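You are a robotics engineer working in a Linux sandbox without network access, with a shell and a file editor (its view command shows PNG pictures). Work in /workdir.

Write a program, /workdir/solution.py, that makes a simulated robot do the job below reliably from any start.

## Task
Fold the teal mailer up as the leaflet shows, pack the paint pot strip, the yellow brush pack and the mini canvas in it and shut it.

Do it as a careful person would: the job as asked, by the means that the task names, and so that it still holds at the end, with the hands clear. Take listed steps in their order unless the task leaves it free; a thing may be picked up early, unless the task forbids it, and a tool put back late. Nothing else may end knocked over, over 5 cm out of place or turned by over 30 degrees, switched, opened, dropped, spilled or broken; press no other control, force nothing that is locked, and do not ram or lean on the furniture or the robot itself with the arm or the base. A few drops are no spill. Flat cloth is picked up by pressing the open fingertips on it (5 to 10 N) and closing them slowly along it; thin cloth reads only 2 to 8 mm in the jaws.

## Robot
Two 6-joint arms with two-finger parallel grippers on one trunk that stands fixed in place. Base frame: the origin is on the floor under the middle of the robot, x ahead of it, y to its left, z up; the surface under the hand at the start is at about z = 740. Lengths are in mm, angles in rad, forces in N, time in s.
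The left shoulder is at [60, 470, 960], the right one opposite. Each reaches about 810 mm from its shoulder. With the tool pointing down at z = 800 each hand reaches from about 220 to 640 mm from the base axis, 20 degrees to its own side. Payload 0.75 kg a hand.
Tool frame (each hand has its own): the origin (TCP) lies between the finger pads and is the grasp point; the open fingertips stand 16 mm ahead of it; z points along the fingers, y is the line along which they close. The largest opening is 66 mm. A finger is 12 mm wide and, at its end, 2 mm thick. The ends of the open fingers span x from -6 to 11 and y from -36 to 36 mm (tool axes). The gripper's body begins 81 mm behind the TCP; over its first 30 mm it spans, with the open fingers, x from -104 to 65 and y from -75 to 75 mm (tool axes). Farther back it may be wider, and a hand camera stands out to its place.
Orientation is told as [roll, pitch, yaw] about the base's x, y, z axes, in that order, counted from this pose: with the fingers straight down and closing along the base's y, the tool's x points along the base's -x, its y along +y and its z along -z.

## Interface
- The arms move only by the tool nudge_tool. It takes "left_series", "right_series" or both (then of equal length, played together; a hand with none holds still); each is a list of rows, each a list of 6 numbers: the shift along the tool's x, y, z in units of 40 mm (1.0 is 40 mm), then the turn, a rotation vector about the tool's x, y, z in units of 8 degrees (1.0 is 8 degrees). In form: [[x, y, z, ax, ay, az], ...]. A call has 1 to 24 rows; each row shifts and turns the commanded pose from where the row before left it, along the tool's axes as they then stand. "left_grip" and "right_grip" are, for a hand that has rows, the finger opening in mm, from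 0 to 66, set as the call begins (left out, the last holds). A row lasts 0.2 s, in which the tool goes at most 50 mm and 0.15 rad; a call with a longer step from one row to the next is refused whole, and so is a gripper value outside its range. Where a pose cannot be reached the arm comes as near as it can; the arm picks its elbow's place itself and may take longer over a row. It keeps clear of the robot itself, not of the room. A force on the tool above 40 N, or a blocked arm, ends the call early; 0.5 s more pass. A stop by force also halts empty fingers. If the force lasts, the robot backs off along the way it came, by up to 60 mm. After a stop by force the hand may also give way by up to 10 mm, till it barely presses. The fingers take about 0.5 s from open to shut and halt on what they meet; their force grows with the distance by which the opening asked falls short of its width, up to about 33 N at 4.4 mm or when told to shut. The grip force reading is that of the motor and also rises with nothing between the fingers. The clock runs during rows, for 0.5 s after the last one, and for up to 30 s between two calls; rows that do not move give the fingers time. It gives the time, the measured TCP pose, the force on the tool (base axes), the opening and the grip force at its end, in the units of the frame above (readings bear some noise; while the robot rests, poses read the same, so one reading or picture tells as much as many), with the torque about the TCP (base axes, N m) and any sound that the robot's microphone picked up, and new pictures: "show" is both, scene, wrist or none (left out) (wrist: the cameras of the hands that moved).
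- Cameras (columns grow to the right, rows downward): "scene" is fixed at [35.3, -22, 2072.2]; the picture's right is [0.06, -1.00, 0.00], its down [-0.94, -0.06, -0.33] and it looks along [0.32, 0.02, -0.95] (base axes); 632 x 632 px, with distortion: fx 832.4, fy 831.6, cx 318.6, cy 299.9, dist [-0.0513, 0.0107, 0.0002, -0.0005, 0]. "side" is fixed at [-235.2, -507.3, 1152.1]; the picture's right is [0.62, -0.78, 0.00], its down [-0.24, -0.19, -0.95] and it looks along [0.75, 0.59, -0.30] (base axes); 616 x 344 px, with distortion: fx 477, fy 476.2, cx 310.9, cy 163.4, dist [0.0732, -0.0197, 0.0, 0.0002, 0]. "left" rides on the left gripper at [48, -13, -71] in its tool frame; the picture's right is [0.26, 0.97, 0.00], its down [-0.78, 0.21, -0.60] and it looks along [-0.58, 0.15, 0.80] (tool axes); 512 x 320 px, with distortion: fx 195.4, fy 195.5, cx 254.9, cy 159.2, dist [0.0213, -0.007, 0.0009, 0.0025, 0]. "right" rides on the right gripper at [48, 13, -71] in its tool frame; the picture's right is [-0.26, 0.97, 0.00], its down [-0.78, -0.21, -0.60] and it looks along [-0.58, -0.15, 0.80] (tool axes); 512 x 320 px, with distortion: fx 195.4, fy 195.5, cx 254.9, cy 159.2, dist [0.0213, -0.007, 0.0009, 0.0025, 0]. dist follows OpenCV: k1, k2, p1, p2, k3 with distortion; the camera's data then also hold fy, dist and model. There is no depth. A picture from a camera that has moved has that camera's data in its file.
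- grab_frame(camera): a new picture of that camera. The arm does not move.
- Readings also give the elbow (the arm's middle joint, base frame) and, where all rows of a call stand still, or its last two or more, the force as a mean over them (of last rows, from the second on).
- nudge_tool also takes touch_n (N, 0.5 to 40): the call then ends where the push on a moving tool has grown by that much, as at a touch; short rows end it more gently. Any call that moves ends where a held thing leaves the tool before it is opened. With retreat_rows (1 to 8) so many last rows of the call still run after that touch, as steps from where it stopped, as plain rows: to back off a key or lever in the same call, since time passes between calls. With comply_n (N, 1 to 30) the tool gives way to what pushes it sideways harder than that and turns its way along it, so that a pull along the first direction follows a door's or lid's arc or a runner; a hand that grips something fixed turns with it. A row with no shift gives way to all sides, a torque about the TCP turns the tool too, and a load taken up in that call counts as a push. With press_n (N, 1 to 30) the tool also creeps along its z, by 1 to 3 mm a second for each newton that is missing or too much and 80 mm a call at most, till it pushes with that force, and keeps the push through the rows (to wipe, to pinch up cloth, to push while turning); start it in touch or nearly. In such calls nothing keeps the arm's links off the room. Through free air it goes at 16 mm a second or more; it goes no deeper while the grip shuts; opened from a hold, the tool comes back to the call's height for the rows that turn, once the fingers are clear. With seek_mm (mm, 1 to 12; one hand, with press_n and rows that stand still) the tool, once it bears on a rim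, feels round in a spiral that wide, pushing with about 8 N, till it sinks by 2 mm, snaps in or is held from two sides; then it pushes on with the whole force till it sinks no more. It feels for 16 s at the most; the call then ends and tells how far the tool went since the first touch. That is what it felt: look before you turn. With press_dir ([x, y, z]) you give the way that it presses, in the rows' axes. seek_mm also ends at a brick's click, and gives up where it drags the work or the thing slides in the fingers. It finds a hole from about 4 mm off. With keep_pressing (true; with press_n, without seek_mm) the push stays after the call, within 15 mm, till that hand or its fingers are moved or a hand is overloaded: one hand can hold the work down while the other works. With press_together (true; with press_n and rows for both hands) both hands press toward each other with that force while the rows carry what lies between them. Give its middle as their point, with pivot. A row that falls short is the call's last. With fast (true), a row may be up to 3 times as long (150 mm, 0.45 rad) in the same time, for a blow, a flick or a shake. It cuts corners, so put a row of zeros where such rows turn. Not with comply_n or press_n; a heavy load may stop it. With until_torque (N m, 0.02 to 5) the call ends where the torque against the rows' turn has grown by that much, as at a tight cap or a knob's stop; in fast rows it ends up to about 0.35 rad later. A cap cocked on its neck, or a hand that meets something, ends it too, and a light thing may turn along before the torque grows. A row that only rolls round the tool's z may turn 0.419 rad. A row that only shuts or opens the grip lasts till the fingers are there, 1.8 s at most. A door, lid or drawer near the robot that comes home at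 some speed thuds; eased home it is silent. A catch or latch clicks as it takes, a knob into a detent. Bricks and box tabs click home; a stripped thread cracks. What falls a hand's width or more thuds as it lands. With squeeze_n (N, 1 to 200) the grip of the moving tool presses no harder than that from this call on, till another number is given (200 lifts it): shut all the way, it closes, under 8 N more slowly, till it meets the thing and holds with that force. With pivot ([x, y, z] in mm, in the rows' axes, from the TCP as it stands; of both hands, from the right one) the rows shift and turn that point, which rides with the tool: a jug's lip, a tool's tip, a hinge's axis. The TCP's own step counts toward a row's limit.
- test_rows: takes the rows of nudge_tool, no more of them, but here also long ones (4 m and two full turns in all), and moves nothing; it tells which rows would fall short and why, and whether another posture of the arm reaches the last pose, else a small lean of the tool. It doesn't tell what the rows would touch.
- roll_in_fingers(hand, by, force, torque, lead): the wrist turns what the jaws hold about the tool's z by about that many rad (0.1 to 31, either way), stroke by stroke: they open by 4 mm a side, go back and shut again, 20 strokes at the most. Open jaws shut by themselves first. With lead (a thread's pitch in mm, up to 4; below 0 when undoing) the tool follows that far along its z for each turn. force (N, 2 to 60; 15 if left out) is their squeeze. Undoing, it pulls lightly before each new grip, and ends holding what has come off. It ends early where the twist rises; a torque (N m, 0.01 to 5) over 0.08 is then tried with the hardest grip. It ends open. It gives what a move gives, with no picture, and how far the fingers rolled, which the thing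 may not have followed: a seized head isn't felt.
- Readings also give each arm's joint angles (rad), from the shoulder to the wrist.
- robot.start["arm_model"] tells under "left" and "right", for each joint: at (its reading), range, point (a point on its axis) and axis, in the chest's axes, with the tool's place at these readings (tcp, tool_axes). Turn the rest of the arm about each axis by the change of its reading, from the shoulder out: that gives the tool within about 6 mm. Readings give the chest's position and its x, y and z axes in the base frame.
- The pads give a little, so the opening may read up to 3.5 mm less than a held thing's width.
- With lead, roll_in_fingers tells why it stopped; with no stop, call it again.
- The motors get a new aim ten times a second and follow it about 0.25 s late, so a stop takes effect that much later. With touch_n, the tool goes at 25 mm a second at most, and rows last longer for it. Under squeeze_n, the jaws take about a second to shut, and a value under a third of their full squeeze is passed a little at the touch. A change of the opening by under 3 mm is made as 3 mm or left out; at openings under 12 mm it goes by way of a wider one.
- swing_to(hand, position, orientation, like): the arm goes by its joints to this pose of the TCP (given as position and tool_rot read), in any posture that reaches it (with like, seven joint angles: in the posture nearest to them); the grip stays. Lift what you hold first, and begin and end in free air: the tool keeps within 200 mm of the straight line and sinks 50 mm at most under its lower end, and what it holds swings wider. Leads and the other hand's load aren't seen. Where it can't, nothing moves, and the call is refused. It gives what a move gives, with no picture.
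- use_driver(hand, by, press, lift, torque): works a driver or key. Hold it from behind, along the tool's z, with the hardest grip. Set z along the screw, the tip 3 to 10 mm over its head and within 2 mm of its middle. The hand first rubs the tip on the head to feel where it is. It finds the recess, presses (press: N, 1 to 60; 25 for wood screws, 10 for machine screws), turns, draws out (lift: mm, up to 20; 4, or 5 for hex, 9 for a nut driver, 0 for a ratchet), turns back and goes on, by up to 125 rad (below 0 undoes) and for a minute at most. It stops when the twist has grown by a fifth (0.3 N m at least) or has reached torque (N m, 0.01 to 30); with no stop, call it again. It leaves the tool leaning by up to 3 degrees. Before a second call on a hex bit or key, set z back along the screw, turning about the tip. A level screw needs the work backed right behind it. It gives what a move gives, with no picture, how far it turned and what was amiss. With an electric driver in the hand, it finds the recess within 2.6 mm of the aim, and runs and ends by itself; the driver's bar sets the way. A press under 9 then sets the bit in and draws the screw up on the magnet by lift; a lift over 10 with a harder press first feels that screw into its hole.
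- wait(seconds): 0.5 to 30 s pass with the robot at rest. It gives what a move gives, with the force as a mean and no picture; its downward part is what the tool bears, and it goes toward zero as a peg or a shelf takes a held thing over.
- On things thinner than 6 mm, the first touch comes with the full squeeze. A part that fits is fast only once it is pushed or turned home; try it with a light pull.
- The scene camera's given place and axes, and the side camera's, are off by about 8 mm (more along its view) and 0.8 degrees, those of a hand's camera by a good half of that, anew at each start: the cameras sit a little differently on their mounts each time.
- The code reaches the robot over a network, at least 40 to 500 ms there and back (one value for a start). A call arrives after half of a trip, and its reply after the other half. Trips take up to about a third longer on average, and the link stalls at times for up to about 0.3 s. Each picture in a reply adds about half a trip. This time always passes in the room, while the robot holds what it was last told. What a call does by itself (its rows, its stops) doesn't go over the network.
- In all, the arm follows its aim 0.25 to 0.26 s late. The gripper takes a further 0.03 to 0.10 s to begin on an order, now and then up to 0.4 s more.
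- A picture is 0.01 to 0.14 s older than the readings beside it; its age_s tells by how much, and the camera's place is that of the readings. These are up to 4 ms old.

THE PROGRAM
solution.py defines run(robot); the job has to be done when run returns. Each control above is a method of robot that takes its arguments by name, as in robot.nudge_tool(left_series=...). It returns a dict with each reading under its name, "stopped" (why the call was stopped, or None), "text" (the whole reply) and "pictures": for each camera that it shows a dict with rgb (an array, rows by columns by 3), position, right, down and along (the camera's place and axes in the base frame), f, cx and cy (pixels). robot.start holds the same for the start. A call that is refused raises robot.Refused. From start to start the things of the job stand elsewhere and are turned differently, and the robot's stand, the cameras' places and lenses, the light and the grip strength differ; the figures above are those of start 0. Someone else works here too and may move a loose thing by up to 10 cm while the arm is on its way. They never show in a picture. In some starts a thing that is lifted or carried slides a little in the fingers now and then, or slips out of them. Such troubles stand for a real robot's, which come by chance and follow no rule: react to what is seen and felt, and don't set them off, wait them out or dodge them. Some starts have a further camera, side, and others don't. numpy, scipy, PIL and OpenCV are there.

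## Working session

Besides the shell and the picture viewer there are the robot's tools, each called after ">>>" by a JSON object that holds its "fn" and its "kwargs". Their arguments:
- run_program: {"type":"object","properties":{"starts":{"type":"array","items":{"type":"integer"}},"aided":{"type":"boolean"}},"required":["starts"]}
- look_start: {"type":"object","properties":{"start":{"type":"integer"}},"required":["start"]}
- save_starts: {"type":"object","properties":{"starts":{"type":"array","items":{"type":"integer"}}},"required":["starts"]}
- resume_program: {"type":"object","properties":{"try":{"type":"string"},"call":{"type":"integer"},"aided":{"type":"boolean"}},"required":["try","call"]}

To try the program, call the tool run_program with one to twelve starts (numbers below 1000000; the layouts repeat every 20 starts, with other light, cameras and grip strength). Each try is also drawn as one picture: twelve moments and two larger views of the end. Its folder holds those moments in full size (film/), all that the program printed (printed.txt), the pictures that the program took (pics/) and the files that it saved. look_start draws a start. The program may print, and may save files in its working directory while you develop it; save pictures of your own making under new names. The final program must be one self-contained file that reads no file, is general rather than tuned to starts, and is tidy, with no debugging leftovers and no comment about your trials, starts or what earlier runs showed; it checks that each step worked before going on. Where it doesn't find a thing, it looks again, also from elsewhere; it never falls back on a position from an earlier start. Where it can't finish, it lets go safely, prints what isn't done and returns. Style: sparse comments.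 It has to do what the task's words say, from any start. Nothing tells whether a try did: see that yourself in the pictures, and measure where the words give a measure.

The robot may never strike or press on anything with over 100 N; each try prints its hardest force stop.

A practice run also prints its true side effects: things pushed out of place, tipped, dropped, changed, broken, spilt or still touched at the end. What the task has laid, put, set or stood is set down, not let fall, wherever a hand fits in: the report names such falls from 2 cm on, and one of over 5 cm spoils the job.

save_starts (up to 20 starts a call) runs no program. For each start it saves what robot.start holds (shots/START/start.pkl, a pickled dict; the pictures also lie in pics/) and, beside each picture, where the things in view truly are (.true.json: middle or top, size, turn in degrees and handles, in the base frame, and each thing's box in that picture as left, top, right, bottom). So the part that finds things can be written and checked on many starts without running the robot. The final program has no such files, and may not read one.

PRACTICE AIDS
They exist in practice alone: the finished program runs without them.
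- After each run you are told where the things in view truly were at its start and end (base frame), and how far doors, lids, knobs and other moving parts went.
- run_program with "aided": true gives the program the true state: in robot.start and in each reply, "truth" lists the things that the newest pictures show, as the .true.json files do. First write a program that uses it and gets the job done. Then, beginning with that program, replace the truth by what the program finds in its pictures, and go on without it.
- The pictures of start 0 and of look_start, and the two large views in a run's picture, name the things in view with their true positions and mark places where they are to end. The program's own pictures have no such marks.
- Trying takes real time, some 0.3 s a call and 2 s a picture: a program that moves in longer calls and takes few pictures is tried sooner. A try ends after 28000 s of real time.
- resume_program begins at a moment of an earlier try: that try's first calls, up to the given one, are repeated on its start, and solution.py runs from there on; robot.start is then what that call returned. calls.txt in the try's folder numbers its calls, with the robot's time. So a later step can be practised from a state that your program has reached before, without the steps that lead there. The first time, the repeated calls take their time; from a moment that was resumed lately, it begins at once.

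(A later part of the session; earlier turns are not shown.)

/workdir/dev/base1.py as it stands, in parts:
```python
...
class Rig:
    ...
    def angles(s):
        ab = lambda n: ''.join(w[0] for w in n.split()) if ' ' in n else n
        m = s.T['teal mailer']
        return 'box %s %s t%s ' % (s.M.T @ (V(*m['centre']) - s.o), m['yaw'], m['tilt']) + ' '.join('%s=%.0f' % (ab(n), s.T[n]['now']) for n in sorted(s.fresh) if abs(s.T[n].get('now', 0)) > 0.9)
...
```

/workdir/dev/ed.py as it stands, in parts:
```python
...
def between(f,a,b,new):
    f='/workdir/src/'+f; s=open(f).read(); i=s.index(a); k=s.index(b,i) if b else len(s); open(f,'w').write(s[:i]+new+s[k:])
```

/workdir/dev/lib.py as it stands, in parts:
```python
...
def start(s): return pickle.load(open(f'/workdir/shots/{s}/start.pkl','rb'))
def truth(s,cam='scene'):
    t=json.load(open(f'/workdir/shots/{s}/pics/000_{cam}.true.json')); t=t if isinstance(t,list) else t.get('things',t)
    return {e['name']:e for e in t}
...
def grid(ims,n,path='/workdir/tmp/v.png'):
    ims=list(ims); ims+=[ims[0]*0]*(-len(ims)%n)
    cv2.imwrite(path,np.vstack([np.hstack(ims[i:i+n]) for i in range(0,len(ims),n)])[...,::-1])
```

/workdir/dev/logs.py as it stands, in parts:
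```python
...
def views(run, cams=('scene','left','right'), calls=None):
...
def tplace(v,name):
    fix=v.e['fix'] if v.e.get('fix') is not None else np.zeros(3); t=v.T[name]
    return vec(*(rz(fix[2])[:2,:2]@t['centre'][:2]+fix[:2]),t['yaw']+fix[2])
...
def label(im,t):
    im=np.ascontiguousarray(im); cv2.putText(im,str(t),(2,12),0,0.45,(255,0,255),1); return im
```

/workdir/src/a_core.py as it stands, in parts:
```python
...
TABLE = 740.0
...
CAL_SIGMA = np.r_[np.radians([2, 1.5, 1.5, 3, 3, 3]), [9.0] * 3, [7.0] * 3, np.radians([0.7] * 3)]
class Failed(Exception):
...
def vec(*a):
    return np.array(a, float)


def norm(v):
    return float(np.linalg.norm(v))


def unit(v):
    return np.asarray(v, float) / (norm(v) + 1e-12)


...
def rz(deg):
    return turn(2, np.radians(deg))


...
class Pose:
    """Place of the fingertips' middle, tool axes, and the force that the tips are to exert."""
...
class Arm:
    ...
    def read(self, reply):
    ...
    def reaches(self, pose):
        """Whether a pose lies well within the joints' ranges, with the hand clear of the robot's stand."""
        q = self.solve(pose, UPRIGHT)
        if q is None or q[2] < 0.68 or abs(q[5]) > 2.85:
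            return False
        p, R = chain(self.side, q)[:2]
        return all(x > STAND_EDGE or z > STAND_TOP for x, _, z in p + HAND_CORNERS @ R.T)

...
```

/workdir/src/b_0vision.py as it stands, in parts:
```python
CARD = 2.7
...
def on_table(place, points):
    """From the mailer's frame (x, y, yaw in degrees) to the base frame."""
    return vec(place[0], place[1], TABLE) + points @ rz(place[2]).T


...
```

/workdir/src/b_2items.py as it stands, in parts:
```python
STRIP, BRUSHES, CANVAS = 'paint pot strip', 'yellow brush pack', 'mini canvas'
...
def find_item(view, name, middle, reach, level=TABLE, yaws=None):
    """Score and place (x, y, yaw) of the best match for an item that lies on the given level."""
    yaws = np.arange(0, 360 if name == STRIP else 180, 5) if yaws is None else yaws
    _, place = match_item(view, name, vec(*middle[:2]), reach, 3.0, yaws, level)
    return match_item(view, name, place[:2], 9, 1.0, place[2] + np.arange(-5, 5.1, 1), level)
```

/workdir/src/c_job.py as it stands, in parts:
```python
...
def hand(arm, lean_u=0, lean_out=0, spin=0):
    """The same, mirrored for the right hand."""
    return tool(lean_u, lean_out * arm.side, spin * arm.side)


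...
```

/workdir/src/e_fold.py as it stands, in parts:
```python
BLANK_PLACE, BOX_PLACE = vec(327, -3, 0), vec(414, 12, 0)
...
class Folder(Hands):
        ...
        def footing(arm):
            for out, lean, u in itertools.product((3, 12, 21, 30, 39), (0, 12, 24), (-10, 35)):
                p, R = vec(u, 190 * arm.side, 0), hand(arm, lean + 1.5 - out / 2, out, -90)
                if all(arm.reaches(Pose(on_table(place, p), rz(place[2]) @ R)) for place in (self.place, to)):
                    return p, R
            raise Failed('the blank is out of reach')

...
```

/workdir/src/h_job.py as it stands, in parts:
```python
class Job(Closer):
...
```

```bash
cd /workdir; cat src/b_2items.py src/dbg.py; cat dev/sum dev/mk; cat dev/dry.py; ls runs | tail -20
```

```text
STRIP, BRUSHES, CANVAS = 'paint pot strip', 'yellow brush pack', 'mini canvas'
SIZES = {STRIP: (154, 24, 19), BRUSHES: (155, 28, 16), CANVAS: (76, 51, 16)}
SURE = {STRIP: 0.4, BRUSHES: 0.35, CANVAS: 0.5}


def ramp(x, low, high):
    return np.clip((x - low) / (high - low), 0, 1)


def colour_maps(view, middle, half, res, z):
    """How white, yellow, red, blue or bare each spot on the level z looks, judged against the table around it."""
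    features = colour_features(np.nan_to_num(view.from_above(view.rgb, middle, half, res, z)))
    overall, green_over_blue = view.table, features[..., 0] + features[..., 1]
    bare = np.float32(np.all(np.abs(features - overall) < (0.28, 0.14, 0.6), 2))[..., None]
    small = cv2.resize(np.dstack([features * bare, bare]), None, fx=res / 15, fy=res / 15, interpolation=cv2.INTER_AREA)
    small = cv2.resize(cv2.GaussianBlur(small, (0, 0), 4), bare.shape[:2])
    warm, green, light = (features - (small[..., :3] + 0.01 * overall) / (small[..., 3:] + 0.01)).transpose(2, 0, 1)
    lit, dim = ramp(light, -1.1, -0.7), ramp(light, -1.7, -1.3)
    teal = ramp(np.minimum(green - 0.3, green_over_blue + 0.2), 0, 0.2)
    maps = {'white': lit * ramp(-warm, 0.1, 0.25) * ramp(warm, -1.0, -0.7) * (1 - teal),
            'yellow': lit * ramp(warm + 0.3 * np.minimum(light + 0.2, 0), 0.2, 0.5) * ramp(green, -0.45, -0.3),
            'red': dim * ramp(-green, 0.25, 0.5), 'blue': dim * ramp(-green_over_blue, 0, 0.15) * ramp(-warm, 0.6, 0.9)}
    maps['bare'] = np.maximum(teal, lit * (1 - ramp(np.abs(warm), 0.1, 0.25)))
    maps['coloured'] = 1 + 2 * np.max([teal, 1 - dim, ramp(warm + 0.35 * np.minimum(light, 0), 0.05, 0.3)], 0)
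    maps['x edge'], maps['y edge'] = sharp_edges(view, middle, half, res, z)
    return {name: np.float32(m) for name, m in maps.items()}


def sharp_edges(view, middle, half, res, z):
    """The gradient of the blue channel, scaled to about 1 on the crest of any sharp edge."""
    blue = view.from_above(np.log(view.rgb[..., 2] + 10), middle, half, res, z)
    blur = max(res * 0.7, view.mm_per_pixel(middle) * 0.5)
    fine = cv2.GaussianBlur(blue, (0, 0), blur / res)
    rise = np.nan_to_num(np.gradient(fine)) * (blur + view.mm_per_pixel(middle)) / res
    crest = cv2.dilate(np.hypot(*rise), np.ones((int(4 / res) * 2 + 1,) * 2))
    return rise / np.maximum(crest, 0.06)


def item_pattern(name, yaw, res, side, packed):
    """Weights for the colour maps. The item's flank, which shows as a band toward side, counts for nothing."""
    length, width, _ = SIZES[name]
    n = int((length / 2 + 22) / res)
    x, y = np.mgrid[-n:n + 1, -n:n + 1] * res
    c, s = cos_sin(yaw)

    def beyond(shift):
        u, v = (x - shift[0]) * c + (y - shift[1]) * s, (y - shift[1]) * c - (x - shift[0]) * s
        if name == STRIP:
            return np.hypot(np.minimum(np.abs(u % 26 - 13), 13) + np.maximum(np.abs(u) - 78, 0), v) - 12
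        return np.maximum(np.abs(u) - length / 2, np.abs(v) - width / 2)

    within = lambda d: ramp(-d, -res / 2, res / 2)
    top, whole = beyond((0, 0)), np.min([beyond(side * k) for k in (0, 0.5, 1)], 0)
    inside, around = within(top), within(whole - 7) - within(whole)
    if name == CANVAS:
        rim, core = np.gradient(inside), within(top + 3)
        rim /= np.hypot(*rim).sum() / 2
        return {'x edge': rim[0], 'y edge': rim[1], 'coloured': packed * 0.25 * around / around.sum() - core / core.sum()}
    if name == STRIP:
        pot = lambda u: within(np.hypot(x - u * c, y - u * s) - 7)
        pattern = {'white': inside - sum(pot(u) for u in (-39, -13, 13, 39, 65)) - around, 'bare': -inside / 2,
                   'yellow': 1.5 * pot(-39), 'red': 3 * pot(-13), 'blue': 3 * pot(13)}
    else:
        pattern = {'yellow': inside - around, 'bare': around / 4 - inside}
    total = sum(np.maximum(p, 0).sum() for p in pattern.values())
    return {colour: p / total for colour, p in pattern.items()}


def match_item(view, name, middle, reach, res, yaws, level):
    length, _, height = SIZES[name]
    n = int(reach / res)
    maps = colour_maps(view, middle, (n + int((length / 2 + 22) / res)) * res, res, level + height)
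    side = (view.c[:2] - middle[:2]) * height / (view.c[2] - level)
    best = -9, None
    for yaw in yaws:
        match = sum(cv2.matchTemplate(maps[colour], np.float32(weights), cv2.TM_CCORR)
                    for colour, weights in item_pattern(name, yaw, res, side, level > TABLE).items())
        i, j = np.unravel_index(match.argmax(), match.shape)
        if match[i, j] > best[0]:
            best = match[i, j], vec(middle[0] + (i - n) * res, middle[1] + (j - n) * res, yaw)
    return best


def find_item(view, name, middle, reach, level=TABLE, yaws=None):
    """Score and place (x, y, yaw) of the best match for an item that lies on the given level."""
    yaws = np.arange(0, 360 if name == STRIP else 180, 5) if yaws is None else yaws
    _, place = match_item(view, name, vec(*middle[:2]), reach, 3.0, yaws, level)
    return match_item(view, name, place[:2], 9, 1.0, place[2] + np.arange(-5, 5.1, 1), level)


import pickle, time, base64, zlib, traceback
np.set_printoptions(precision=1, suppress=True, linewidth=220)
REF = {'teal mailer': (0, 0), 'back wall': (91.1, 0), 'front wall': (-90.9, 0), 'lid': (180.4, 0), 'tuck flap': (266, 0)}
for _n, _s in (('left', 1), ('right', -1)):
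    REF.update({_n + ' back ear': (89.7, _s * 127.3), _n + ' front ear': (-89.7, _s * 127.3), _n + ' inner wall': (0, _s * 198.35), _n + ' outer wall': (0, _s * 133), _n + ' wall top': (0, _s * 165.8), _n + ' lid wing': (181.7, _s * 113.8)})
ab = lambda n: ''.join(w[0] for w in n.split()) if ' ' in n else n
SHOW = False
VERBOSE = False
STOP_AFTER = None
MAX_TRIES = 3


class Halt(Exception): pass


class Dbg(Job):
    def __init__(s, robot):
        s.n = 0; s.T = {}; s.fresh = set(); s.log = []; s.lines = []; s.fix = None; s.verbose = True; s.tries = {}
        super().__init__(robot)
        s.note(robot.start)

    def note(s, r):
        for t in r.get('truth', []): s.T[t['name'].replace('teal mailer ', '')] = t
        s.fresh = {t['name'].replace('teal mailer ', '') for t in r.get('truth', [])}

    def call(s, name, **args):
        h = s.heard
        where = [f.name for f in traceback.extract_stack()[:-1] if f.name not in ('call', 'move', 'reach', 'wrapped', '<lambda>', '<listcomp>', 'look')][-2:]
        if SHOW and name == 'nudge_tool' and 'show' not in args and (SHOW is True or set(where) & set(SHOW)): args['show'] = 'wrist'
        try: r = super().call(name, **args)
        except s.robot.Refused as e: s.say('REFUSED', name, e); raise
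        s.n += 1; s.note(r); s.reply = r
        if r['stopped']: s.say('STOP', where, r['stopped'][:90])
        if s.heard != h: s.say('SOUND', where[-1], s.heard[len(h):])
        pics = {k: {**p, 'rgb': cv2.imencode('.jpg', p['rgb'], [1, 97, cv2.IMWRITE_JPEG_SAMPLING_FACTOR, cv2.IMWRITE_JPEG_SAMPLING_FACTOR_444])[1]} for k, p in (r.get('pictures') or {}).items()}
        s.log.append(dict(n=s.n, name=name, where=where, text=r['text'], t=r.get('t'), **{a.name: dict(q=a.q, aim=a.aim, cmd=a.command, way=a.way, felt=a.felt, w=a.width, goal=(a.goal.p, a.goal.R, a.goal.force), cal=a.cal, mount=a.mount) for a in s.arms}, truth=r.get('truth'), pictures=pics or None, scene_fix=s.scene_fix, place=s.place, angles=dict(s.angles), loose=set(s.loose), fix=s.fix))
        if name == 'nudge_tool' and s.place is not None and s.fix is not None:
            s.rep('/'.join(where), *[a for a in s.arms if a.name + '_series' in args], quiet=True)
        return r

    def say(s, *a, quiet=False):
        line = '%d ' % s.n + ' '.join(str(x) for x in a); s.lines.append(('  ' if quiet else '') + line)
        if VERBOSE and not quiet or a[0] in ('FINISHED', 'HALT'): print(line)

    def true_place(s):
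        if s.fix is None:
            names = [n for n in s.fresh if n in REF]
            a = np.array([complex(*REF[n]) for n in names]); b = np.array([complex(*s.T[n]['centre'][:2]) for n in names])
            r = np.sum((b - b.mean()) * np.conj(a - a.mean())); r /= abs(r); o = b.mean() - r * a.mean()
            p = vec(o.real, o.imag, np.degrees(np.angle(r)))
            dy = s.place[2] - p[2]; s.fix = vec(*(s.place[:2] - rz(dy)[:2, :2] @ p[:2]), dy)
        m = s.T['teal mailer']
        return s.fixed(vec(*m['centre'][:2], (m['yaw'] + 270) % 360 - 180))

    def fixed(s, p): return vec(*(rz(s.fix[2])[:2, :2] @ p[:2] + s.fix[:2]), p[2] + s.fix[2])

    def truth(s):
        if not s.T or not s.fresh: return ''
        m = s.T['teal mailer']; d = s.true_place() - s.place
        return 'box %s t%s z%d ' % (np.round(np.r_[rz(-s.place[2])[:2, :2] @ d[:2], d[2]]).astype(int), m['tilt'], m['centre'][2] - 741) + ' '.join('%s=%.0f' % (ab(n), s.T[n]['now']) for n in sorted(s.fresh) if abs(s.T[n].get('now', 0)) > 1.5 and (n in s.loose or abs(s.T[n]['now'] - s.angles[n]) > 4))

    def rep(s, tag, *arms, quiet=False):
        M = rz(s.place[2]); o = tag + ' '; I = lambda v: str(np.round(v).astype(int))
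        for a in arms:
            p = a.pose().p
            o += '%s %s e%s F%s w%.1f | ' % (a.name[0].upper(), I(s.local(p)), I(M.T @ (p - a.goal.p)), I(M.T @ a.felt), a.width)
        s.say(o + s.truth(), quiet=quiet)

    def snap(s, *cams):
        for c in cams: s.call('grab_frame', camera=c)
        s.say('snap', s.truth())

    def calibrate(s):
        super().calibrate()
        if s.T: s.true_place()
        s.say('cal', s.place, s.fix)

    def item(s, name):
        t = s.T[name]; return s.fixed(vec(*t['centre'][:2], t['yaw']))

    def item_error(s, name, p):
        if name not in s.T: return ''
        t = s.item(name); return 'err %s %d%s' % (np.round(rz(-t[2])[:2, :2] @ (p - t)[:2]), (p[2] - t[2] + 90) % 180 - 90, '' if name in s.fresh else ' (stale)')

    def locate(s, name):
        n = s.n; p = super().locate(name); s.say('locate', ab(name), np.round(p), s.item_error(name, p), s.n - n, quiet=s.n - n < 2); return p

    def spot(s, arm, name, *a, **k):
        p = super().spot(arm, name, *a, **k); s.say('spot', ab(name), np.round(p), s.item_error(name, p), quiet=True); return p

    def seat_in_fingers(s, arm, name, along):
        x = super().seat_in_fingers(arm, name, along); o = ''
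        if name in s.T:
            now = arm.pose(); o = 'true %s tilt %s' % (np.round((now.R @ tool(along).T).T @ (vec(*s.item(name)[:2], s.T[name]['centre'][2]) - now.p)), s.T[name]['tilt'])
        s.say('seat', ab(name), np.round(x), o, quiet=True); return x

    def attempt(s, what, action):
        s.tries[what] = s.tries.get(what, 0) + 1
        if s.tries[what] > MAX_TRIES: raise Halt('tries')
        s.say('>', what, quiet=True)
        def wrapped():
            try: action()
            except Exception as e: s.say('TROUBLE', str(e)[:80], [(f.name, f.lineno) for f in traceback.extract_tb(e.__traceback__)][1:-1], quiet=isinstance(e, Failed)); raise
        before = {n: s.T[n].get('now', 0) for n in s.T}
        super().attempt(what, wrapped)
        o = ''
        if s.T:
            d = s.true_place() - s.place
            o = 'err%s ' % np.round(d).astype(int) + ' '.join('%s=%.0f/%.0f' % (ab(n), s.T[n]['now'], s.angles[n]) for n in HINGES if n in s.T and (abs(s.T[n]['now'] - before.get(n, 0)) > 6 or abs(s.T[n]['now'] - s.angles[n]) > 12))
            for n in SIZES:
                if n in what and 'pack' in what[:5]: p = s.item(n); o += ' item %s yaw %d z%d tilt %s' % (np.round(s.local(vec(*p[:2], 0))[:2]), (p[2] - s.place[2]) % 180 - 90, s.T[n]['centre'][2] - 740, s.T[n]['tilt'])
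        s.say(what.replace('the ', '').replace('making room at', 'aside')[:18], np.round(s.place).astype(int), o)
        s.checkpoint(str(s.n))
        if STOP_AFTER and STOP_AFTER in what: raise Halt('stop')

    def save(s):
        pickle.dump(s.log, open('log.pkl', 'wb')); open('lines.txt', 'w').write('\n'.join(s.lines) + '\n')

    def checkpoint(s, tag):
        skip = ('carrier', 'robot', 'log', 'lines', 'left', 'right', 'arms', 'reply')
        plain = lambda a: {k: ((v.p, v.R, v.force) if isinstance(v, Pose) else v) for k, v in a.__dict__.items()}
        d = dict(job={k: v for k, v in s.__dict__.items() if k not in skip}, left=plain(s.left), right=plain(s.right))
        open('state_%s.txt' % tag, 'w').write('STATE = %r\n' % base64.b64encode(zlib.compress(pickle.dumps(d))).decode())

    @classmethod
    def restore(cls, robot, state):
        d = pickle.loads(zlib.decompress(base64.b64decode(state)))
        s = cls.__new__(cls); s.angles = dict.fromkeys(HINGES, 0.); s.loose = set(); s.moving = set(); s.carrier = None; s.items = {}; s.packed = set(); s.done = []
        s.__dict__.update(d['job']); s.robot = robot; s.log = []; s.lines = []; s.tries = {}
        for h in ('left', 'right'):
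            a = Arm.__new__(Arm); a.lost = False; a.__dict__.update(d[h]); a.goal = Pose(*a.goal); setattr(s, h, a)
        s.arms = s.left, s.right
        return s


STATES = []
def experiment(j): j.work()
def run(robot):
    j = min((Dbg.restore(robot, s) for s in STATES), key=lambda j: sum(norm(a.joints - robot.start[a.name + '_joint angles']) for a in j.arms)) if STATES else Dbg(robot)
    try:
        experiment(j)
        j.say('FINISHED')
    except (Halt, Failed) as e:
        j.say('HALT', e)
    except Exception:
        j.say(traceback.format_exc()[-600:])
    j.save()
#!/bin/bash
# dev/sum run...: summary lines
cd /workdir; for r in "$@"; do echo "== $r"; grep -E "^[0-9]|TROUBLE" runs/$r/lines.txt | grep -v "SOUND.*click" | sed 's/  */ /g; s/\[ /[/g' | cut -c1-150; done
#!/bin/bash
# dev/mk [experiment.py|-] [run:call,run:call|-] ['extra code']
cd /workdir; cat src/[a-h]_*.py src/dbg.py > solution.py
[ -n "$1" ] && [ "$1" != - ] && cat dev/$1.py >> solution.py
if [ -n "$2" ] && [ "$2" != - ]; then for s in ${2//,/ }; do cat runs/${s%:*}/state_${s#*:}.txt >> solution.py; echo "STATES.append(STATE)" >> solution.py; done; fi
[ -n "$3" ] && echo "$3" >> solution.py
python3 -c "import ast;ast.parse(open('/workdir/solution.py').read())"
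import sys, json
exec(open('/workdir/solution.py').read()); exec(open('/workdir/dev/hand.py').read())
class Rb:
    class Refused(Exception): pass
class Dry(Job):
    """Kinematic dry run: prints the tightest clearances and wrist angles of each move."""
    def __init__(s,start,check):
        rb=Rb(); rb.start=pickle.load(open(f'/workdir/shots/{start}/start.pkl','rb')); super().__init__(rb)
        T={}
        for cam in ('scene','left','right'):
            t=json.load(open(f'/workdir/shots/{start}/pics/000_{cam}.true.json')); T.update({e['name']:e for e in (t if isinstance(t,list) else t.get('things',t))})
        m=T['teal mailer']; s.p0=vec(*m['centre'][:2],(m['yaw']+270)%360-180); s.true={n:vec(*T[n]['centre'][:2],T[n]['yaw']) for n in SIZES}
        s.trace={a:[] for a in s.arms}; s.n=0; s.check=check; s.last=None; s.seen=dict(s.angles)
        for a in s.arms:
            def rt(pose,near,a=a,f=a.row_to):
                q,row=f(pose,near); s.trace[a].append((pose,q)); return q,row
            a.row_to=rt
    def calibrate(s):
        s.place=s.p0
        for a in s.arms: s.swing(a,s.parked(a))
    def swing(s,a,pose): a.q=a.solve(pose); a.restart(a.q); a.lost=False
    def survey(s):
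        s.seen=dict(s.angles); s.move({a:a.route(s.ready(a)) for a in s.arms},step=35,free=True)
    def glance(s): pass
    def locate(s,n): return s.true[n]
    def spot(s,a,n,p,*k,**kk): s.true[n]=p; return p
    def seat_in_fingers(s,*a): return 0
    def check_held(s,*a): pass
    def pinch(s,a,w): a.width=2
    def seat_wall(s,a): super().seat_wall(a); return True
    def attempt(s,what,action):
        try: action(); s.survey()
        except Failed as e: print('  FAIL',what,e,[(f.name,f.lineno) for f in traceback.extract_tb(e.__traceback__)][1:]); raise
    def call(s,name,**k):
        s.n+=1
        if name=='nudge_tool':
            st=[f for f in traceback.extract_stack() if f.name not in('call','move','reach')]; line=st[-1]
            worst={};msg=''
            for a in s.arms: a.width=k.get(a.name+'_grip',a.width)
            N=max(map(len,s.trace.values()))
            for i in sorted(set(range(N-1,-1,-2))) if s.check else []:
                for n,d in clearances({a:s.trace[a][i][0] if s.trace[a] else a.goal for a in s.arms},{a:a.width for a in s.arms},s.place,s.seen if line.name not in('sweep','bear_down') else None).items():
                    if n[2]=='f' and (d>-2.5 or line.name in('seat_wall','shut_lid') or n.endswith('table') and d>-4): continue
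                    worst[n]=min(d,worst.get(n,1e9))
            for a in s.arms:
                if s.trace[a]:
                    Q=np.degrees([a.q]+[q for p,q in s.trace[a]]); a.q=s.trace[a][-1][1]
                    if np.abs(Q[:,4]).min()<12 or np.abs(np.diff(Q,axis=0)).max()>16 or Q[:,2].min()<32 or np.abs(Q[:,[3,5]]).max()>165: msg+=' %s J5min %.0f jump %.0f elbow %.0f J46 %.0f'%(a.name,np.abs(Q[:,4]).min(),np.abs(np.diff(Q,axis=0)).max(),Q[:,2].min(),np.abs(Q[:,[3,5]]).max())
                s.trace[a]=[]
            bad=sorted((d,n) for n,d in worst.items() if d<8)[:2]
            if (bad or msg) and s.last!=(st[-2].lineno,line.lineno): print(' ',s.n,st[-2].name,st[-2].lineno,line.name,line.lineno,' '.join('%s %.0f'%(n,d) for d,n in bad),msg); s.last=st[-2].lineno,line.lineno
        return {'stopped':None,'text':'','pictures':{}}
for st in eval(sys.argv[1]):
    j=Dry(st,len(sys.argv)>2)
    try: j.work(); print('done',st,j.n,[d for d in j.done[:0]],{ab(n):np.round(p) for n,p in j.items.items()})
    except Failed as e: print('failed',st,e)
068_start2
069_start5
070_start0
070_start1
070_start16
070_start4
070_start6
070_start8
071_start4
072_start4
073_start4
074_start4
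075_start4
076_start4
077_start10
077_start11
077_start12
077_start13
077_start14
077_start9
```

```bash
cd /workdir; dev/sum 077_start9 077_start13 077_start14 | head -120
```

```text
== 077_start9
13 cal [298.1 -63.1 33.3] [-1.9 1.8 -0.5]
20 locate mc [274. -338. 6.] err [1. 0.] 0 5
43 aside paint pot st [298 -64 33] err[1 1 0] 
66 aside yellow brush [298 -64 33] err[1 1 0] 
86 aside mini canvas [298 -64 33] err[1 1 0] 
 86 TROUBLE the blank is out of reach [('slide', 1075)]
97 placing blank [298 -64 33] err[1 1 0] 
 97 TROUBLE the blank is out of reach [('slide', 1075)]
108 placing blank [298 -64 33] err[1 1 0] 
 108 TROUBLE the blank is out of reach [('slide', 1075)]
119 placing blank [298 -64 33] err[1 1 0] 
 119 TROUBLE the blank is out of reach [('slide', 1075)]
130 placing blank [298 -64 33] err[1 1 0] 
 130 TROUBLE the blank is out of reach [('slide', 1075)]
141 placing blank [298 -64 33] err[1 1 0] 
141 HALT placing the blank did not work
== 077_start13
13 cal [311.7 -26. 7.7] [4.8 -1.3 -0.5]
39 aside paint pot st [312 -26 8] err[0 0 0] 
62 aside yellow brush [312 -26 8] err[0 0 0] 
86 aside mini canvas [312 -26 8] err[0 0 0] 
98 placing blank [328 -3 0] err[0 0 -1] 
121 raising wing [329 -3 0] err[0 0 -1] llw=38/34
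171 back wall [322 0 -6] err[0 0 0] bw=88/87 lbe=-44/-46 llw=5/5 rbe=-44/-43
185 placing blank agai [410 10 2] err[0 0 0] 
216 creasing front wal [411 11 2] err[0 -1 0] fw=24/19
248 front wall [416 11 1] err[0 0 0] fw=95/95 lfe=-38/-40 rfe=-38/-39
286 right ears [421 8 2] err[1 0 0] fw=88/88 rfe=91/91 rbe=87/90
323 left ears [425 6 1] err[0 -1 0] lfe=88/91 lbe=86/89
357 left side wall [425 7 1] err[0 -1 0] low=90/88 lwt=80/90 liw=99/98
392 right side wall [427 5 2] err[0 0 0] row=90/89 rwt=81/87 riw=98/103
397 locate pps [454. 449. 181.] err [-0. -0.] 0 5
 430 TROUBLE the paint pot strip is not where it was [('pack', 1499), ('spot', 1784)]
441 packing paint pot [426 4 2] err[0 1 0] item [23. 1.] yaw 0 z12 tilt 0
447 packing paint pot [426 4 2] err[0 1 0] item [23. 1.] yaw 0 z12 tilt 0
479 packing yellow bru [420 4 2] err[1 0 0] item [-13. 1.] yaw 0 z11 tilt 0
484 locate mc [323. -450. 0.] err [-0. -0.] 0 5
511 packing mini canva [419 3 2] err[0 1 0] item [4. 3.] yaw 0 z29 tilt 5
540 tuck flap [418 5 2] err[1 1 0] tf=64/64
567 left wing of lid [420 6 1] err[0 0 0] llw=91/85
595 right wing of lid [420 2 1] err[0 0 0] rlw=95/91
613 lowering lid [420 3 1] err[0 0 0] lid=52/54 llw=91/77
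636 shutting lid [425 6 -1] err[0 0 0] lid=91/89 tf=88/86 llw=91/77
636 FINISHED
== 077_start14
13 cal [343.6 32. 26.1] [4.2 1.8 -0.9]
39 aside yellow brush [343 32 26] err[1 0 0] 
 44 TROUBLE the mini canvas is not where it was [('put_aside', 1467), ('take', 1417), ('spot', 1784)]
55 aside mini canvas [343 32 26] err[1 0 0] 
60 locate mc [354. -320. 88.] err [0. 1.] 0 5
79 aside mini canvas [343 32 26] err[1 0 0] 
90 placing blank [332 -6 2] err[0 1 0] 
116 raising wing [333 -5 2] err[-1 1 -1] 
140 raising wing [334 -4 1] err[0 0 0] 
164 raising wing [334 -4 1] err[-1 1 0] llw=41/38
211 back wall [328 -1 -4] err[0 0 0] bw=87/87 lbe=-44/-45 llw=5/4 rbe=-44/-48
225 placing blank agai [405 11 0] err[0 0 0] 
254 creasing front wal [405 12 0] err[0 0 0] fw=25/22
285 front wall [408 13 0] err[0 0 0] fw=94/95 lfe=-36/-37 rfe=-36/-37
323 right ears [410 14 0] err[-1 0 0] rfe=90/89 rbe=86/88
359 left ears [411 15 -1] err[0 0 0] lfe=88/83 lbe=87/85
392 left side wall [410 16 -2] err[0 0 0] low=90/89 lwt=80/78 liw=99/95
425 right side wall [414 16 -1] err[0 -1 0] row=90/88 rwt=81/87 riw=99/101
 452 TROUBLE the paint pot strip is not where it was [('pack', 1499), ('spot', 1784)]
463 packing paint pot [414 16 -1] err[0 -1 0] item [27. -3.] yaw 0 z12 tilt 0
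469 packing paint pot [414 16 -1] err[0 -1 0] item [27. -2.] yaw 0 z12 tilt 0
474 locate ybp [493. -448. 0.] err [-0. 4.] 0 5
506 packing yellow bru [409 15 -2] err[0 0 0] item [-13. 3.] yaw 0 z11 tilt 0
511 locate mc [319. -451. 0.] err [-2. -0.] 0 5
537 packing mini canva [409 15 -2] err[0 0 0] item [4. 1.] yaw 0 z29 tilt 5
564 tuck flap [409 16 -2] err[0 0 0] tf=65/64
590 left wing of lid [411 18 -2] err[0 0 0] llw=92/89
619 right wing of lid [412 17 -1] err[0 0 0] rlw=92/90
636 lowering lid [413 17 -1] err[0 1 0] lid=51/52
656 shutting lid [414 19 -2] err[0 0 0] lid=91/87 tf=89/87
656 FINISHED
```

```bash
cd /workdir; for r in 077_start13 077_start14; do echo == $r; grep -nE "spot|locate|seat |TROUBLE" runs/$r/lines.txt | grep -v "^[0-9]*:  [0-9]* [a-z_]*/" | cut -c1-170; done; cat dev/logs.py; cat dev/lib.py
```

```text
== 077_start13
2:  14 locate pps [475. 375.  75.] err [0. 0.] 0 1
3:  15 locate ybp [ 544. -347.  148.] err [ 1. -3.] 0 1
4:  16 locate mc [ 350. -332.   17.] err [-1. -1.] 0 1
6:  17 locate pps [475. 375.  75.] err [0. 0.] 0 1
8:  19 spot pps [473. 374.  75.] err [-1.  2.] 0
11:  22 spot pps [474. 374.  75.] err [-1.  1.] 0
15:  26 seat pps 3.0 true [-1.  2.  7.] tilt 0
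23:  34 spot pps [452. 450.   1.] err [ 2. -1.] 0
28:  40 locate ybp [ 544. -347.  148.] err [ 1. -3.] 0 1
30:  42 spot ybp [ 543. -351.  149.] err [-1.  1.] 0
33:  45 spot ybp [ 542. -350.  148.] err [1. 0.] 0
37:  49 seat ybp 3.0 true [ 0. -2.  6.] tilt 0
45:  57 spot ybp [ 497. -451.    0.] err [-2. -1.] 0
50:  63 locate mc [ 350. -332.   17.] err [-1. -1.] 0 1
52:  65 spot mc [ 348. -334.   17.] err [1. 0.] 0
55:  68 spot mc [ 348. -334.   18.] err [1. 0.] 0
59:  71 seat mc nan true [ 4. -1.  3.] tilt 0
69:  81 spot mc [ 321. -450.    0.] err [ 2. -0.] 0
365:397 locate pps [454. 449. 181.] err [-0. -0.] 0 5
370:  402 spot pps [452. 450. 181.] err [ 2. -1.] 0
375:  407 spot pps [452. 450. 181.] err [ 2. -1.] 0
379:  411 seat pps 7.0 true [ 2. -1.  5.] tilt 0
385:  417 seat pps 4.0 true [-1. -2.  7.] tilt 26
398:  430 TROUBLE the paint pot strip is not where it was [('pack', 1499), ('spot', 1784)]
409:  442 locate pps [451.   6.  92.] err [ 0. -2.] 0 1
414:  448 locate ybp [ 501. -447.   -1.] err [2. 3.] 0 1
417:  451 spot ybp [ 497. -452.    0.] err [-2. -2.] 0
420:  454 spot ybp [ 496. -451.   -1.] err [-3. -1.] 0
424:  458 seat ybp 1.0 true [3. 1. 3.] tilt 0
428:  462 seat ybp 0.0 true [1. 1. 1.] tilt 7
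437:  471 spot ybp [408.   7.  91.] err [ 2. -1.] 0
446:484 locate mc [ 323. -450.    0.] err [-0. -0.] 0 5
448:  486 spot mc [ 321. -450.    0.] err [ 2. -0.] 0
450:  488 spot mc [ 321. -450.    0.] err [ 2. -0.] 0
454:  491 seat mc nan true [6. 0. 4.] tilt 0
459:  495 seat mc nan true [3. 0. 2.] tilt 16
468:  504 spot mc [423.   9.  93.] err [-3.  0.] 0
== 077_start14
2:  14 locate pps [669. 403. 325.] err [-0. -1.] 0 1
3:  15 locate ybp [ 568. -397.   95.] err [1. 1.] -2 1
4:  16 locate mc [ 368. -250.   99.] err [ 1. -0.] 0 1
6:  17 locate ybp [ 568. -397.   95.] err [1. 1.] -2 1
9:  20 spot ybp [ 571. -395.   97.] err [ 3. -2.] 0
12:  23 spot ybp [ 571. -395.   97.] err [ 3. -2.] 0
16:  27 seat ybp 3.0 true [-3.  2.  5.] tilt 0
23:  34 spot ybp [ 495. -451.    0.] err [2. 1.] 0
28:  40 locate mc [ 368. -250.   99.] err [ 1. -0.] 0 1
30:  42 spot mc [ 369. -249.   99.] err [0. 1.] 0
32:  44 TROUBLE the mini canvas is not where it was [('put_aside', 1467), ('take', 1417), ('spot', 1784)]
44:60 locate mc [ 354. -320.   88.] err [0. 1.] 0 5
46:  62 spot mc [ 355. -319.   88.] err [-1.  2.] 0
48:  64 spot mc [ 355. -319.   88.] err [-1.  2.] 0
52:  67 seat mc nan true [1. 2. 3.] tilt 0
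59:  74 spot mc [ 319. -450.    0.] err [-2. -1.] 0
390:  426 locate pps [669. 403. 325.] err [-0. -1.] 0 1
393:  429 spot pps [667. 405. 325.] err [-3. -0.] 0
398:  434 spot pps [667. 405. 324.] err [-3. -0.] 0
402:  438 seat pps 2.0 true [-2. -0.  2.] tilt 0
407:  443 seat pps 0.0 true [-1. -0. -0.] tilt 26
416:  452 TROUBLE the paint pot strip is not where it was [('pack', 1499), ('spot', 1784)]
427:  464 locate pps [442.  13.  89.] err [ 0. -1.] 0 1
433:474 locate ybp [ 493. -448.    0.] err [-0.  4.] 0 5
435:  476 spot ybp [ 495. -451.    0.] err [2. 1.] 0
440:  481 spot ybp [ 495. -451.   -1.] err [2. 1.] 0
444:  485 seat ybp 3.0 true [-1. -1.  4.] tilt 0
449:  490 seat ybp 3.0 true [0. 1. 4.] tilt 7
458:  499 spot ybp [398.  20.  88.] err [ 1. -1.] 0
466:511 locate mc [ 319. -451.    0.] err [-2. -0.] 0 5
468:  513 spot mc [ 319. -451.    0.] err [-2. -0.] 0
470:  515 spot mc [ 320. -450.    0.] err [-3. -1.] 0
474:  518 seat mc nan true [-1. -1.  4.] tilt 0
479:  522 seat mc nan true [1. 1. 5.] tilt 16
488:  531 spot mc [412.  17.  88.] err [-1. -0.] 0
exec(open('/workdir/dev/lib.py').read())
import zlib, base64
def mounts(s=16):
    st=start(s); return {h:Arm(h,st) for h in ('left','right')}
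def decode(p):
    return {**p,'rgb':cv2.imdecode(p['rgb'],1)} if p['rgb'].ndim<3 else p
def getlog(run): return pickle.load(open(f'/workdir/runs/{run}/log.pkl','rb'))
def views(run, cams=('scene','left','right'), calls=None):
    s=int(run.split('start')[1]); log=getlog(run)
    arms=mounts(s%20)
    T={}
    for e in log:
        for t in e['truth'] or []: T[t['name'].replace('teal mailer ','')]=t
        if calls is not None and e['n'] not in calls: continue
        for cam,p in (e['pictures'] or {}).items():
            if cam not in cams: continue
            p=decode(p)
            for h,a in arms.items():
                a.cal=e[h]['cal']; a.q=e[h]['q']; a.width=e[h]['w']
                if 'mount' in e[h]: a.mount=e[h]['mount']
            if cam=='scene': v=rawview(p); v.nudge(e['scene_fix'])
            elif cam=='side': v=rawview(p)
            else:
                a=arms[cam]; v=View(p,*a.camera_pose(a.joints_of(p)))
            for h,a in arms.items(): v.hide(a.balls() if h!=cam else [])
            v.raw=p['rgb']; v.cam=cam; v.n=e['n']; v.T=dict(T); v.place=e['place']; v.e=e
            yield v
def tplace(v,name):
    fix=v.e['fix'] if v.e.get('fix') is not None else np.zeros(3); t=v.T[name]
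    return vec(*(rz(fix[2])[:2,:2]@t['centre'][:2]+fix[:2]),t['yaw']+fix[2])
def crop(v,place,half=300,size=300,z=60):
    c=v.project(on_table(place,vec(0,0,z))); r=half*v.lens['f']/v.depth(on_table(place,vec(0,0,z)))
    M=np.float32([[size/2/r,0,size/2-c[0]*size/2/r],[0,size/2/r,size/2-c[1]*size/2/r]])
    return cv2.warpAffine(v.raw,M,(size,size)),M
def label(im,t):
    im=np.ascontiguousarray(im); cv2.putText(im,str(t),(2,12),0,0.45,(255,0,255),1); return im
import pickle, json, glob, sys, time
for f in sorted(glob.glob('/workdir/src/[a-h]_*.py')): exec(compile(open(f).read(), f, 'exec'))
np.set_printoptions(precision=1, suppress=True, linewidth=200)
def start(s): return pickle.load(open(f'/workdir/shots/{s}/start.pkl','rb'))
def truth(s,cam='scene'):
    t=json.load(open(f'/workdir/shots/{s}/pics/000_{cam}.true.json')); t=t if isinstance(t,list) else t.get('things',t)
    return {e['name']:e for e in t}
def rawview(p): return View(p,p['position'],camera_axes(p))
def grid(ims,n,path='/workdir/tmp/v.png'):
    ims=list(ims); ims+=[ims[0]*0]*(-len(ims)%n)
    cv2.imwrite(path,np.vstack([np.hstack(ims[i:i+n]) for i in range(0,len(ims),n)])[...,::-1])
```

```bash
cd /workdir; sed -n 385,398p runs/077_start13/lines.txt | cut -c1-170; sed -n 28,33p runs/077_start14/lines.txt | cut -c1-170; cat > tmp/a.py <<'E'
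exec(open('/workdir/dev/logs.py').read())
ims=[]
for run,calls in (('077_start13',range(420,431)),('077_start14',[42,43,44]),('077_start14',range(446,453))):
    for v in views(run,('left','right'),calls):
        name=CANVAS if v.n<100 else STRIP
        tp=tplace(v,name); print(run,v.n,tp, find_item(v,name,tp,60,TABLE+(CARD if name==STRIP else 0)))
        ims.append(label(v.raw,'%s %d'%(run,v.n)))
grid(ims,2)
E
python3 tmp/a.py
```

```text
  417 seat pps 4.0 true [-1. -2.  7.] tilt 26
  418 attempt/pack L [-5  2 75] e[ 2  2 -1] F[-3  7  1] w23.0 | box [0 0 0] t0 z0 
  419 attempt/pack L [-5  2 75] e[ 2  2 -1] F[0 1 0] w23.0 | box [0 0 0] t0 z0 
  420 attempt/pack L [-6  1 75] e[ 0  1 -1] F[-3  4 -1] w23.0 | box [0 0 0] t0 z0 
  421 attempt/pack L [-8  0 74] e[-1  0 -2] F[-3  3  1] w23.0 | box [0 0 0] t0 z0 
  422 pack/set_down L [21  0 11] e[-3  0 -2] F[-5  8  4] w23.0 | box [1 0 0] t0 z0 
  423 pack/set_down L [22  0 14] e[1 0 3] F[ 4 -6 -2] w35.0 | box [-1  0  0] t0 z0 
  424 pack/set_down L [-11   2  80] e[-2  2  0] F[ 5 -7 -1] w35.0 | box [-1  0  0] t0 z0 
  425 pack/set_down L [-15  31  92] e[-1  1  0] F[ 3 -7 -1] w66.1 | box [-1  0  0] t0 z0 llw=4
  427 pack/travel L [-59 303 172] e[2 1 2] F[ 4 -1 -1] w66.1 | box [-1  0  0] t0 z0 llw=4
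  428 pack/travel L [-59 303 172] e[2 1 2] F[ 4 -2 -1] w66.1 | box [-1  0  0] t0 z0 llw=4
  429 pack/travel L [-59 304 172] e[2 2 2] F[ 4 -1  0] w66.1 | box [-1  0  0] t0 z0 llw=4
  430 pack/travel L [-59 303 171] e[1 1 1] F[5 0 0] w66.1 | box [-1  0  0] t0 z0 llw=4
  430 TROUBLE the paint pot strip is not where it was [('pack', 1499), ('spot', 1784)]
  40 locate mc [ 368. -250.   99.] err [ 1. -0.] 0 1
  41 take/travel R [-112 -293   93] e[-2  0  0] F[-3 -1  0] w65.6 | box [1 0 0] t0 z0 
  42 spot mc [ 369. -249.   99.] err [0. 1.] 0
  43 put_aside/take R [-101 -264   32] e[-1 -1 -1] F[-3 -1  0] w65.6 | box [1 0 0] t0 z0 
  44 TROUBLE the mini canvas is not where it was [('put_aside', 1467), ('take', 1417), ('spot', 1784)]
  45 let_go/let_go L [ 69 300 168] e[ 0  0 -1] F[1 0 1] w65.9 | box [1 0 0] t0 z0 
077_start13 426 [448.9   5.8  92.5] (np.float32(0.09234242), array([453.9,   3.8,  93. ]))
077_start14 42 [ 368.3 -249.   -81.9] (np.float32(0.6594939), array([ 369.3, -249. ,   99. ]))
077_start14 44 [ 353.1 -319.8  -91.9] (np.float32(-0.82681507), array([ 397.1, -256.8,  140. ]))
077_start14 450 [440.5  12.9  89.1] (np.float32(0.21591237), array([443.5,  11.9,  89. ]))
```

View /workdir/tmp/v.png

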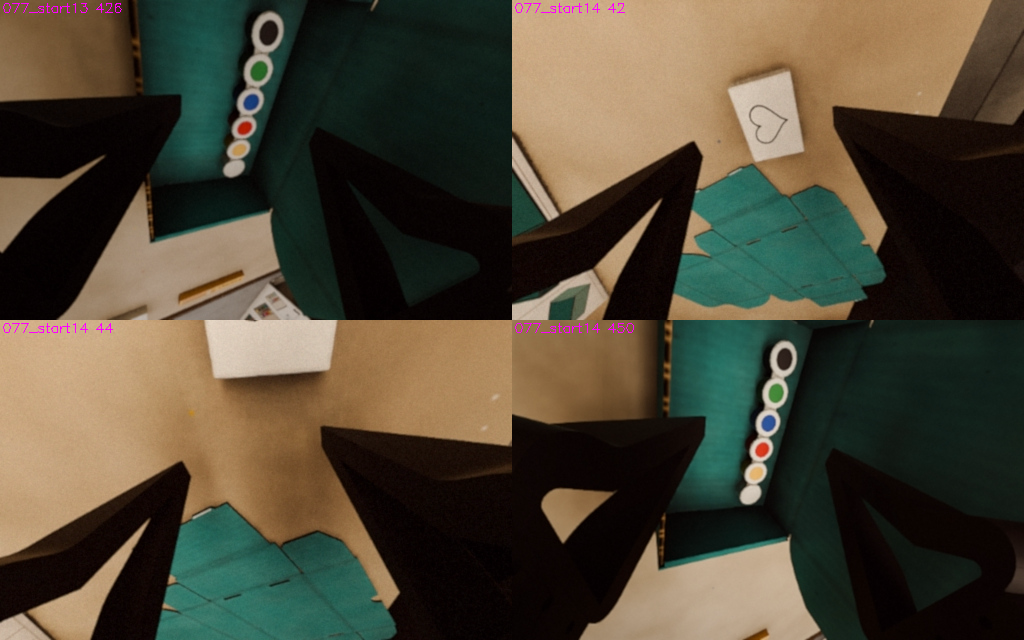

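```bash
cd /workdir; cp -r src old/src_077; cat > tmp/e.py <<'E'
exec(open('/workdir/dev/ed.py').read())
between('e_fold.py', "    def slide(self, to):", "        over = lambda arm, z, force=0", '''    def footing(self, arm, to):
        """A spot on the blank, and tool axes, that the hand reaches both here and at the place to."""
        spots = [(-10, 190), (35, 190), (35, 150)] + [(90, 135), (180, 110)] * int(self.angles['back wall'] < 15)
        for (u, v), out, lean in itertools.product(spots, (3, 12, 21, 30, 39), (0, 12, 24)):
            p, R = vec(u, v * arm.side, 0), hand(arm, lean + 1.5 - out / 2, out, -90)
            if all(arm.reaches(Pose(on_table(place, p), rz(place[2]) @ R)) for place in (self.place, to)):
                return p, R
        raise Failed('the blank is out of reach')

    def slide(self, to):
        """Slides the mailer by both side flaps, aiming a little beyond since it trails the fingers."""
        way = to - self.place
        to = to + np.r_[unit(way[:2]) * min(6, 0.4 * norm(way[:2])), np.clip(0.3 * way[2], -3.5, 3.5)]
        spot, R = {}, {}
        for arm in self.arms:
            spot[arm], R[arm] = self.footing(arm, to)
''')
E
python3 tmp/e.py; sed -n 12,40p src/e_fold.py; cat dev/ed.py
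cat > tmp/f.py <<'E'
exec(open('/workdir/dev/lib.py').read())
class Rb:
    class Refused(Exception): pass
rng=np.random.default_rng(0)
from collections import Counter
for st in range(20):
    rb=Rb(); rb.start=start(st); j=Job(rb)
    m=truth(st)['teal mailer']; p0=vec(*m['centre'][:2],(m['yaw']+270)%360-180)
    c=Counter()
    for k in range(30):
        for a in j.arms: a.cal=rng.normal(size=15)*CAL_SIGMA
        j.place=p0+rng.normal(size=3)*(6,6,1) if k<15 else p0+np.r_[rz(rng.uniform(0,360))[:2,0]*rng.uniform(40,100),rng.uniform(-15,15)]
        way=BLANK_PLACE-j.place; to=BLANK_PLACE+np.r_[unit(way[:2]) * min(6, 0.4 * norm(way[:2])), np.clip(0.3 * way[2], -3.5, 3.5)]
        for a in j.arms:
            try: p,R=j.footing(a,to); key='%s%d,%d'%(a.name[0],p[0],abs(p[1]))
            except Failed: key=a.name[0]+'FAIL'
            if key[1:]!='-10,190': c[('m' if k>=15 else '')+key]+=1
    print(st,p0,dict(c))
E
python3 tmp/f.py
```

```text
def under_flap(arm, outer, top, inner, out):
    """A point under the inner wall, at a distance out from its hinge."""
    angles = wall_angles(arm.name, (outer, top, inner))
    return on_panel(arm.name + ' inner wall', angles, -10, arm.side * (169.1 + out), -0.5)[0]


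class Folder(Hands):
    """Folds the blank into an open tray."""

    def footing(self, arm, to):
        """A spot on the blank, and tool axes, that the hand reaches both here and at the place to."""
        spots = [(-10, 190), (35, 190), (35, 150)] + [(90, 135), (180, 110)] * int(self.angles['back wall'] < 15)
        for (u, v), out, lean in itertools.product(spots, (3, 12, 21, 30, 39), (0, 12, 24)):
            p, R = vec(u, v * arm.side, 0), hand(arm, lean + 1.5 - out / 2, out, -90)
            if all(arm.reaches(Pose(on_table(place, p), rz(place[2]) @ R)) for place in (self.place, to)):
                return p, R
        raise Failed('the blank is out of reach')

    def slide(self, to):
        """Slides the mailer by both side flaps, aiming a little beyond since it trails the fingers."""
        way = to - self.place
        to = to + np.r_[unit(way[:2]) * min(6, 0.4 * norm(way[:2])), np.clip(0.3 * way[2], -3.5, 3.5)]
        spot, R = {}, {}
        for arm in self.arms:
            spot[arm], R[arm] = self.footing(arm, to)
        over = lambda arm, z, force=0: self.at(spot[arm] + z * UP, R[arm], -force * UP)
        self.move({arm: arm.route(over(arm, 70)) for arm in self.arms}, grip=dict.fromkeys(self.arms, 0), free=True)
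        self.reach({arm: over(arm, 13) for arm in self.arms})
        self.move({arm: over(arm, 4, 9) for arm in self.arms}, step=4)
def sub(f,a,b,n=None):
    f='/workdir/src/'+f; s=open(f).read(); assert a in s,(f,a); open(f,'w').write(s.replace(a,b))
def between(f,a,b,new):
    f='/workdir/src/'+f; s=open(f).read(); i=s.index(a); k=s.index(b,i) if b else len(s); open(f,'w').write(s[:i]+new+s[k:])
0 [363.  41.  -6.] {}
1 [275. -28.   1.] {'ml35,150': 1, 'ml90,135': 1, 'mr35,190': 1, 'ml35,190': 1}
2 [328. 112.  33.] {'l35,190': 6, 'l35,150': 1, 'ml35,150': 4, 'ml35,190': 2, 'mrFAIL': 1, 'ml90,135': 3, 'ml180,110': 1}
3 [266.  21.  14.] {'l35,150': 1, 'l35,190': 5, 'ml35,190': 4, 'ml35,150': 2, 'ml90,135': 2, 'mr35,190': 1}
4 [328.  43.  27.] {'l35,190': 1, 'ml35,150': 2, 'ml90,135': 2, 'ml35,190': 2}
5 [328.  46.  12.] {'ml35,190': 1}
6 [323. 116.  -7.] {'mr35,190': 1}
7 [312. -65.  -4.] {'ml35,190': 1, 'mr35,190': 1}
8 [281. 109.  15.] {'l35,190': 5, 'ml35,190': 5, 'ml90,135': 1}
9 [301. -62.  34.] {'l35,150': 7, 'l90,135': 2, 'l35,190': 4, 'ml35,150': 2, 'ml35,190': 6, 'ml180,110': 1}
10 [286.  10.  -2.] {'mr35,150': 1, 'mr90,135': 1, 'ml35,190': 1, 'mr35,190': 2}
11 [356. -95. -27.] {'mr35,190': 4}
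12 [ 283. -102.  -10.] {'mr35,190': 3}
13 [307. -22.   8.] {'ml35,190': 2}
14 [339.  36.  27.] {'l35,190': 1, 'ml90,135': 3, 'ml35,190': 1, 'ml35,150': 1}
15 [252. -54.   6.] {'l35,190': 4, 'ml90,135': 1, 'mr90,135': 1, 'ml35,150': 1, 'ml35,190': 5, 'ml180,110': 1}
16 [350. -20.  -3.] {}
17 [338. 100. -24.] {'r35,190': 2, 'mr90,135': 1, 'mr35,190': 2}
18 [296.  -3.   3.] {'ml35,190': 2, 'mr35,190': 2}
19 [342. -56.  16.] {'ml90,135': 1, 'ml35,190': 2, 'ml35,150': 1}
```

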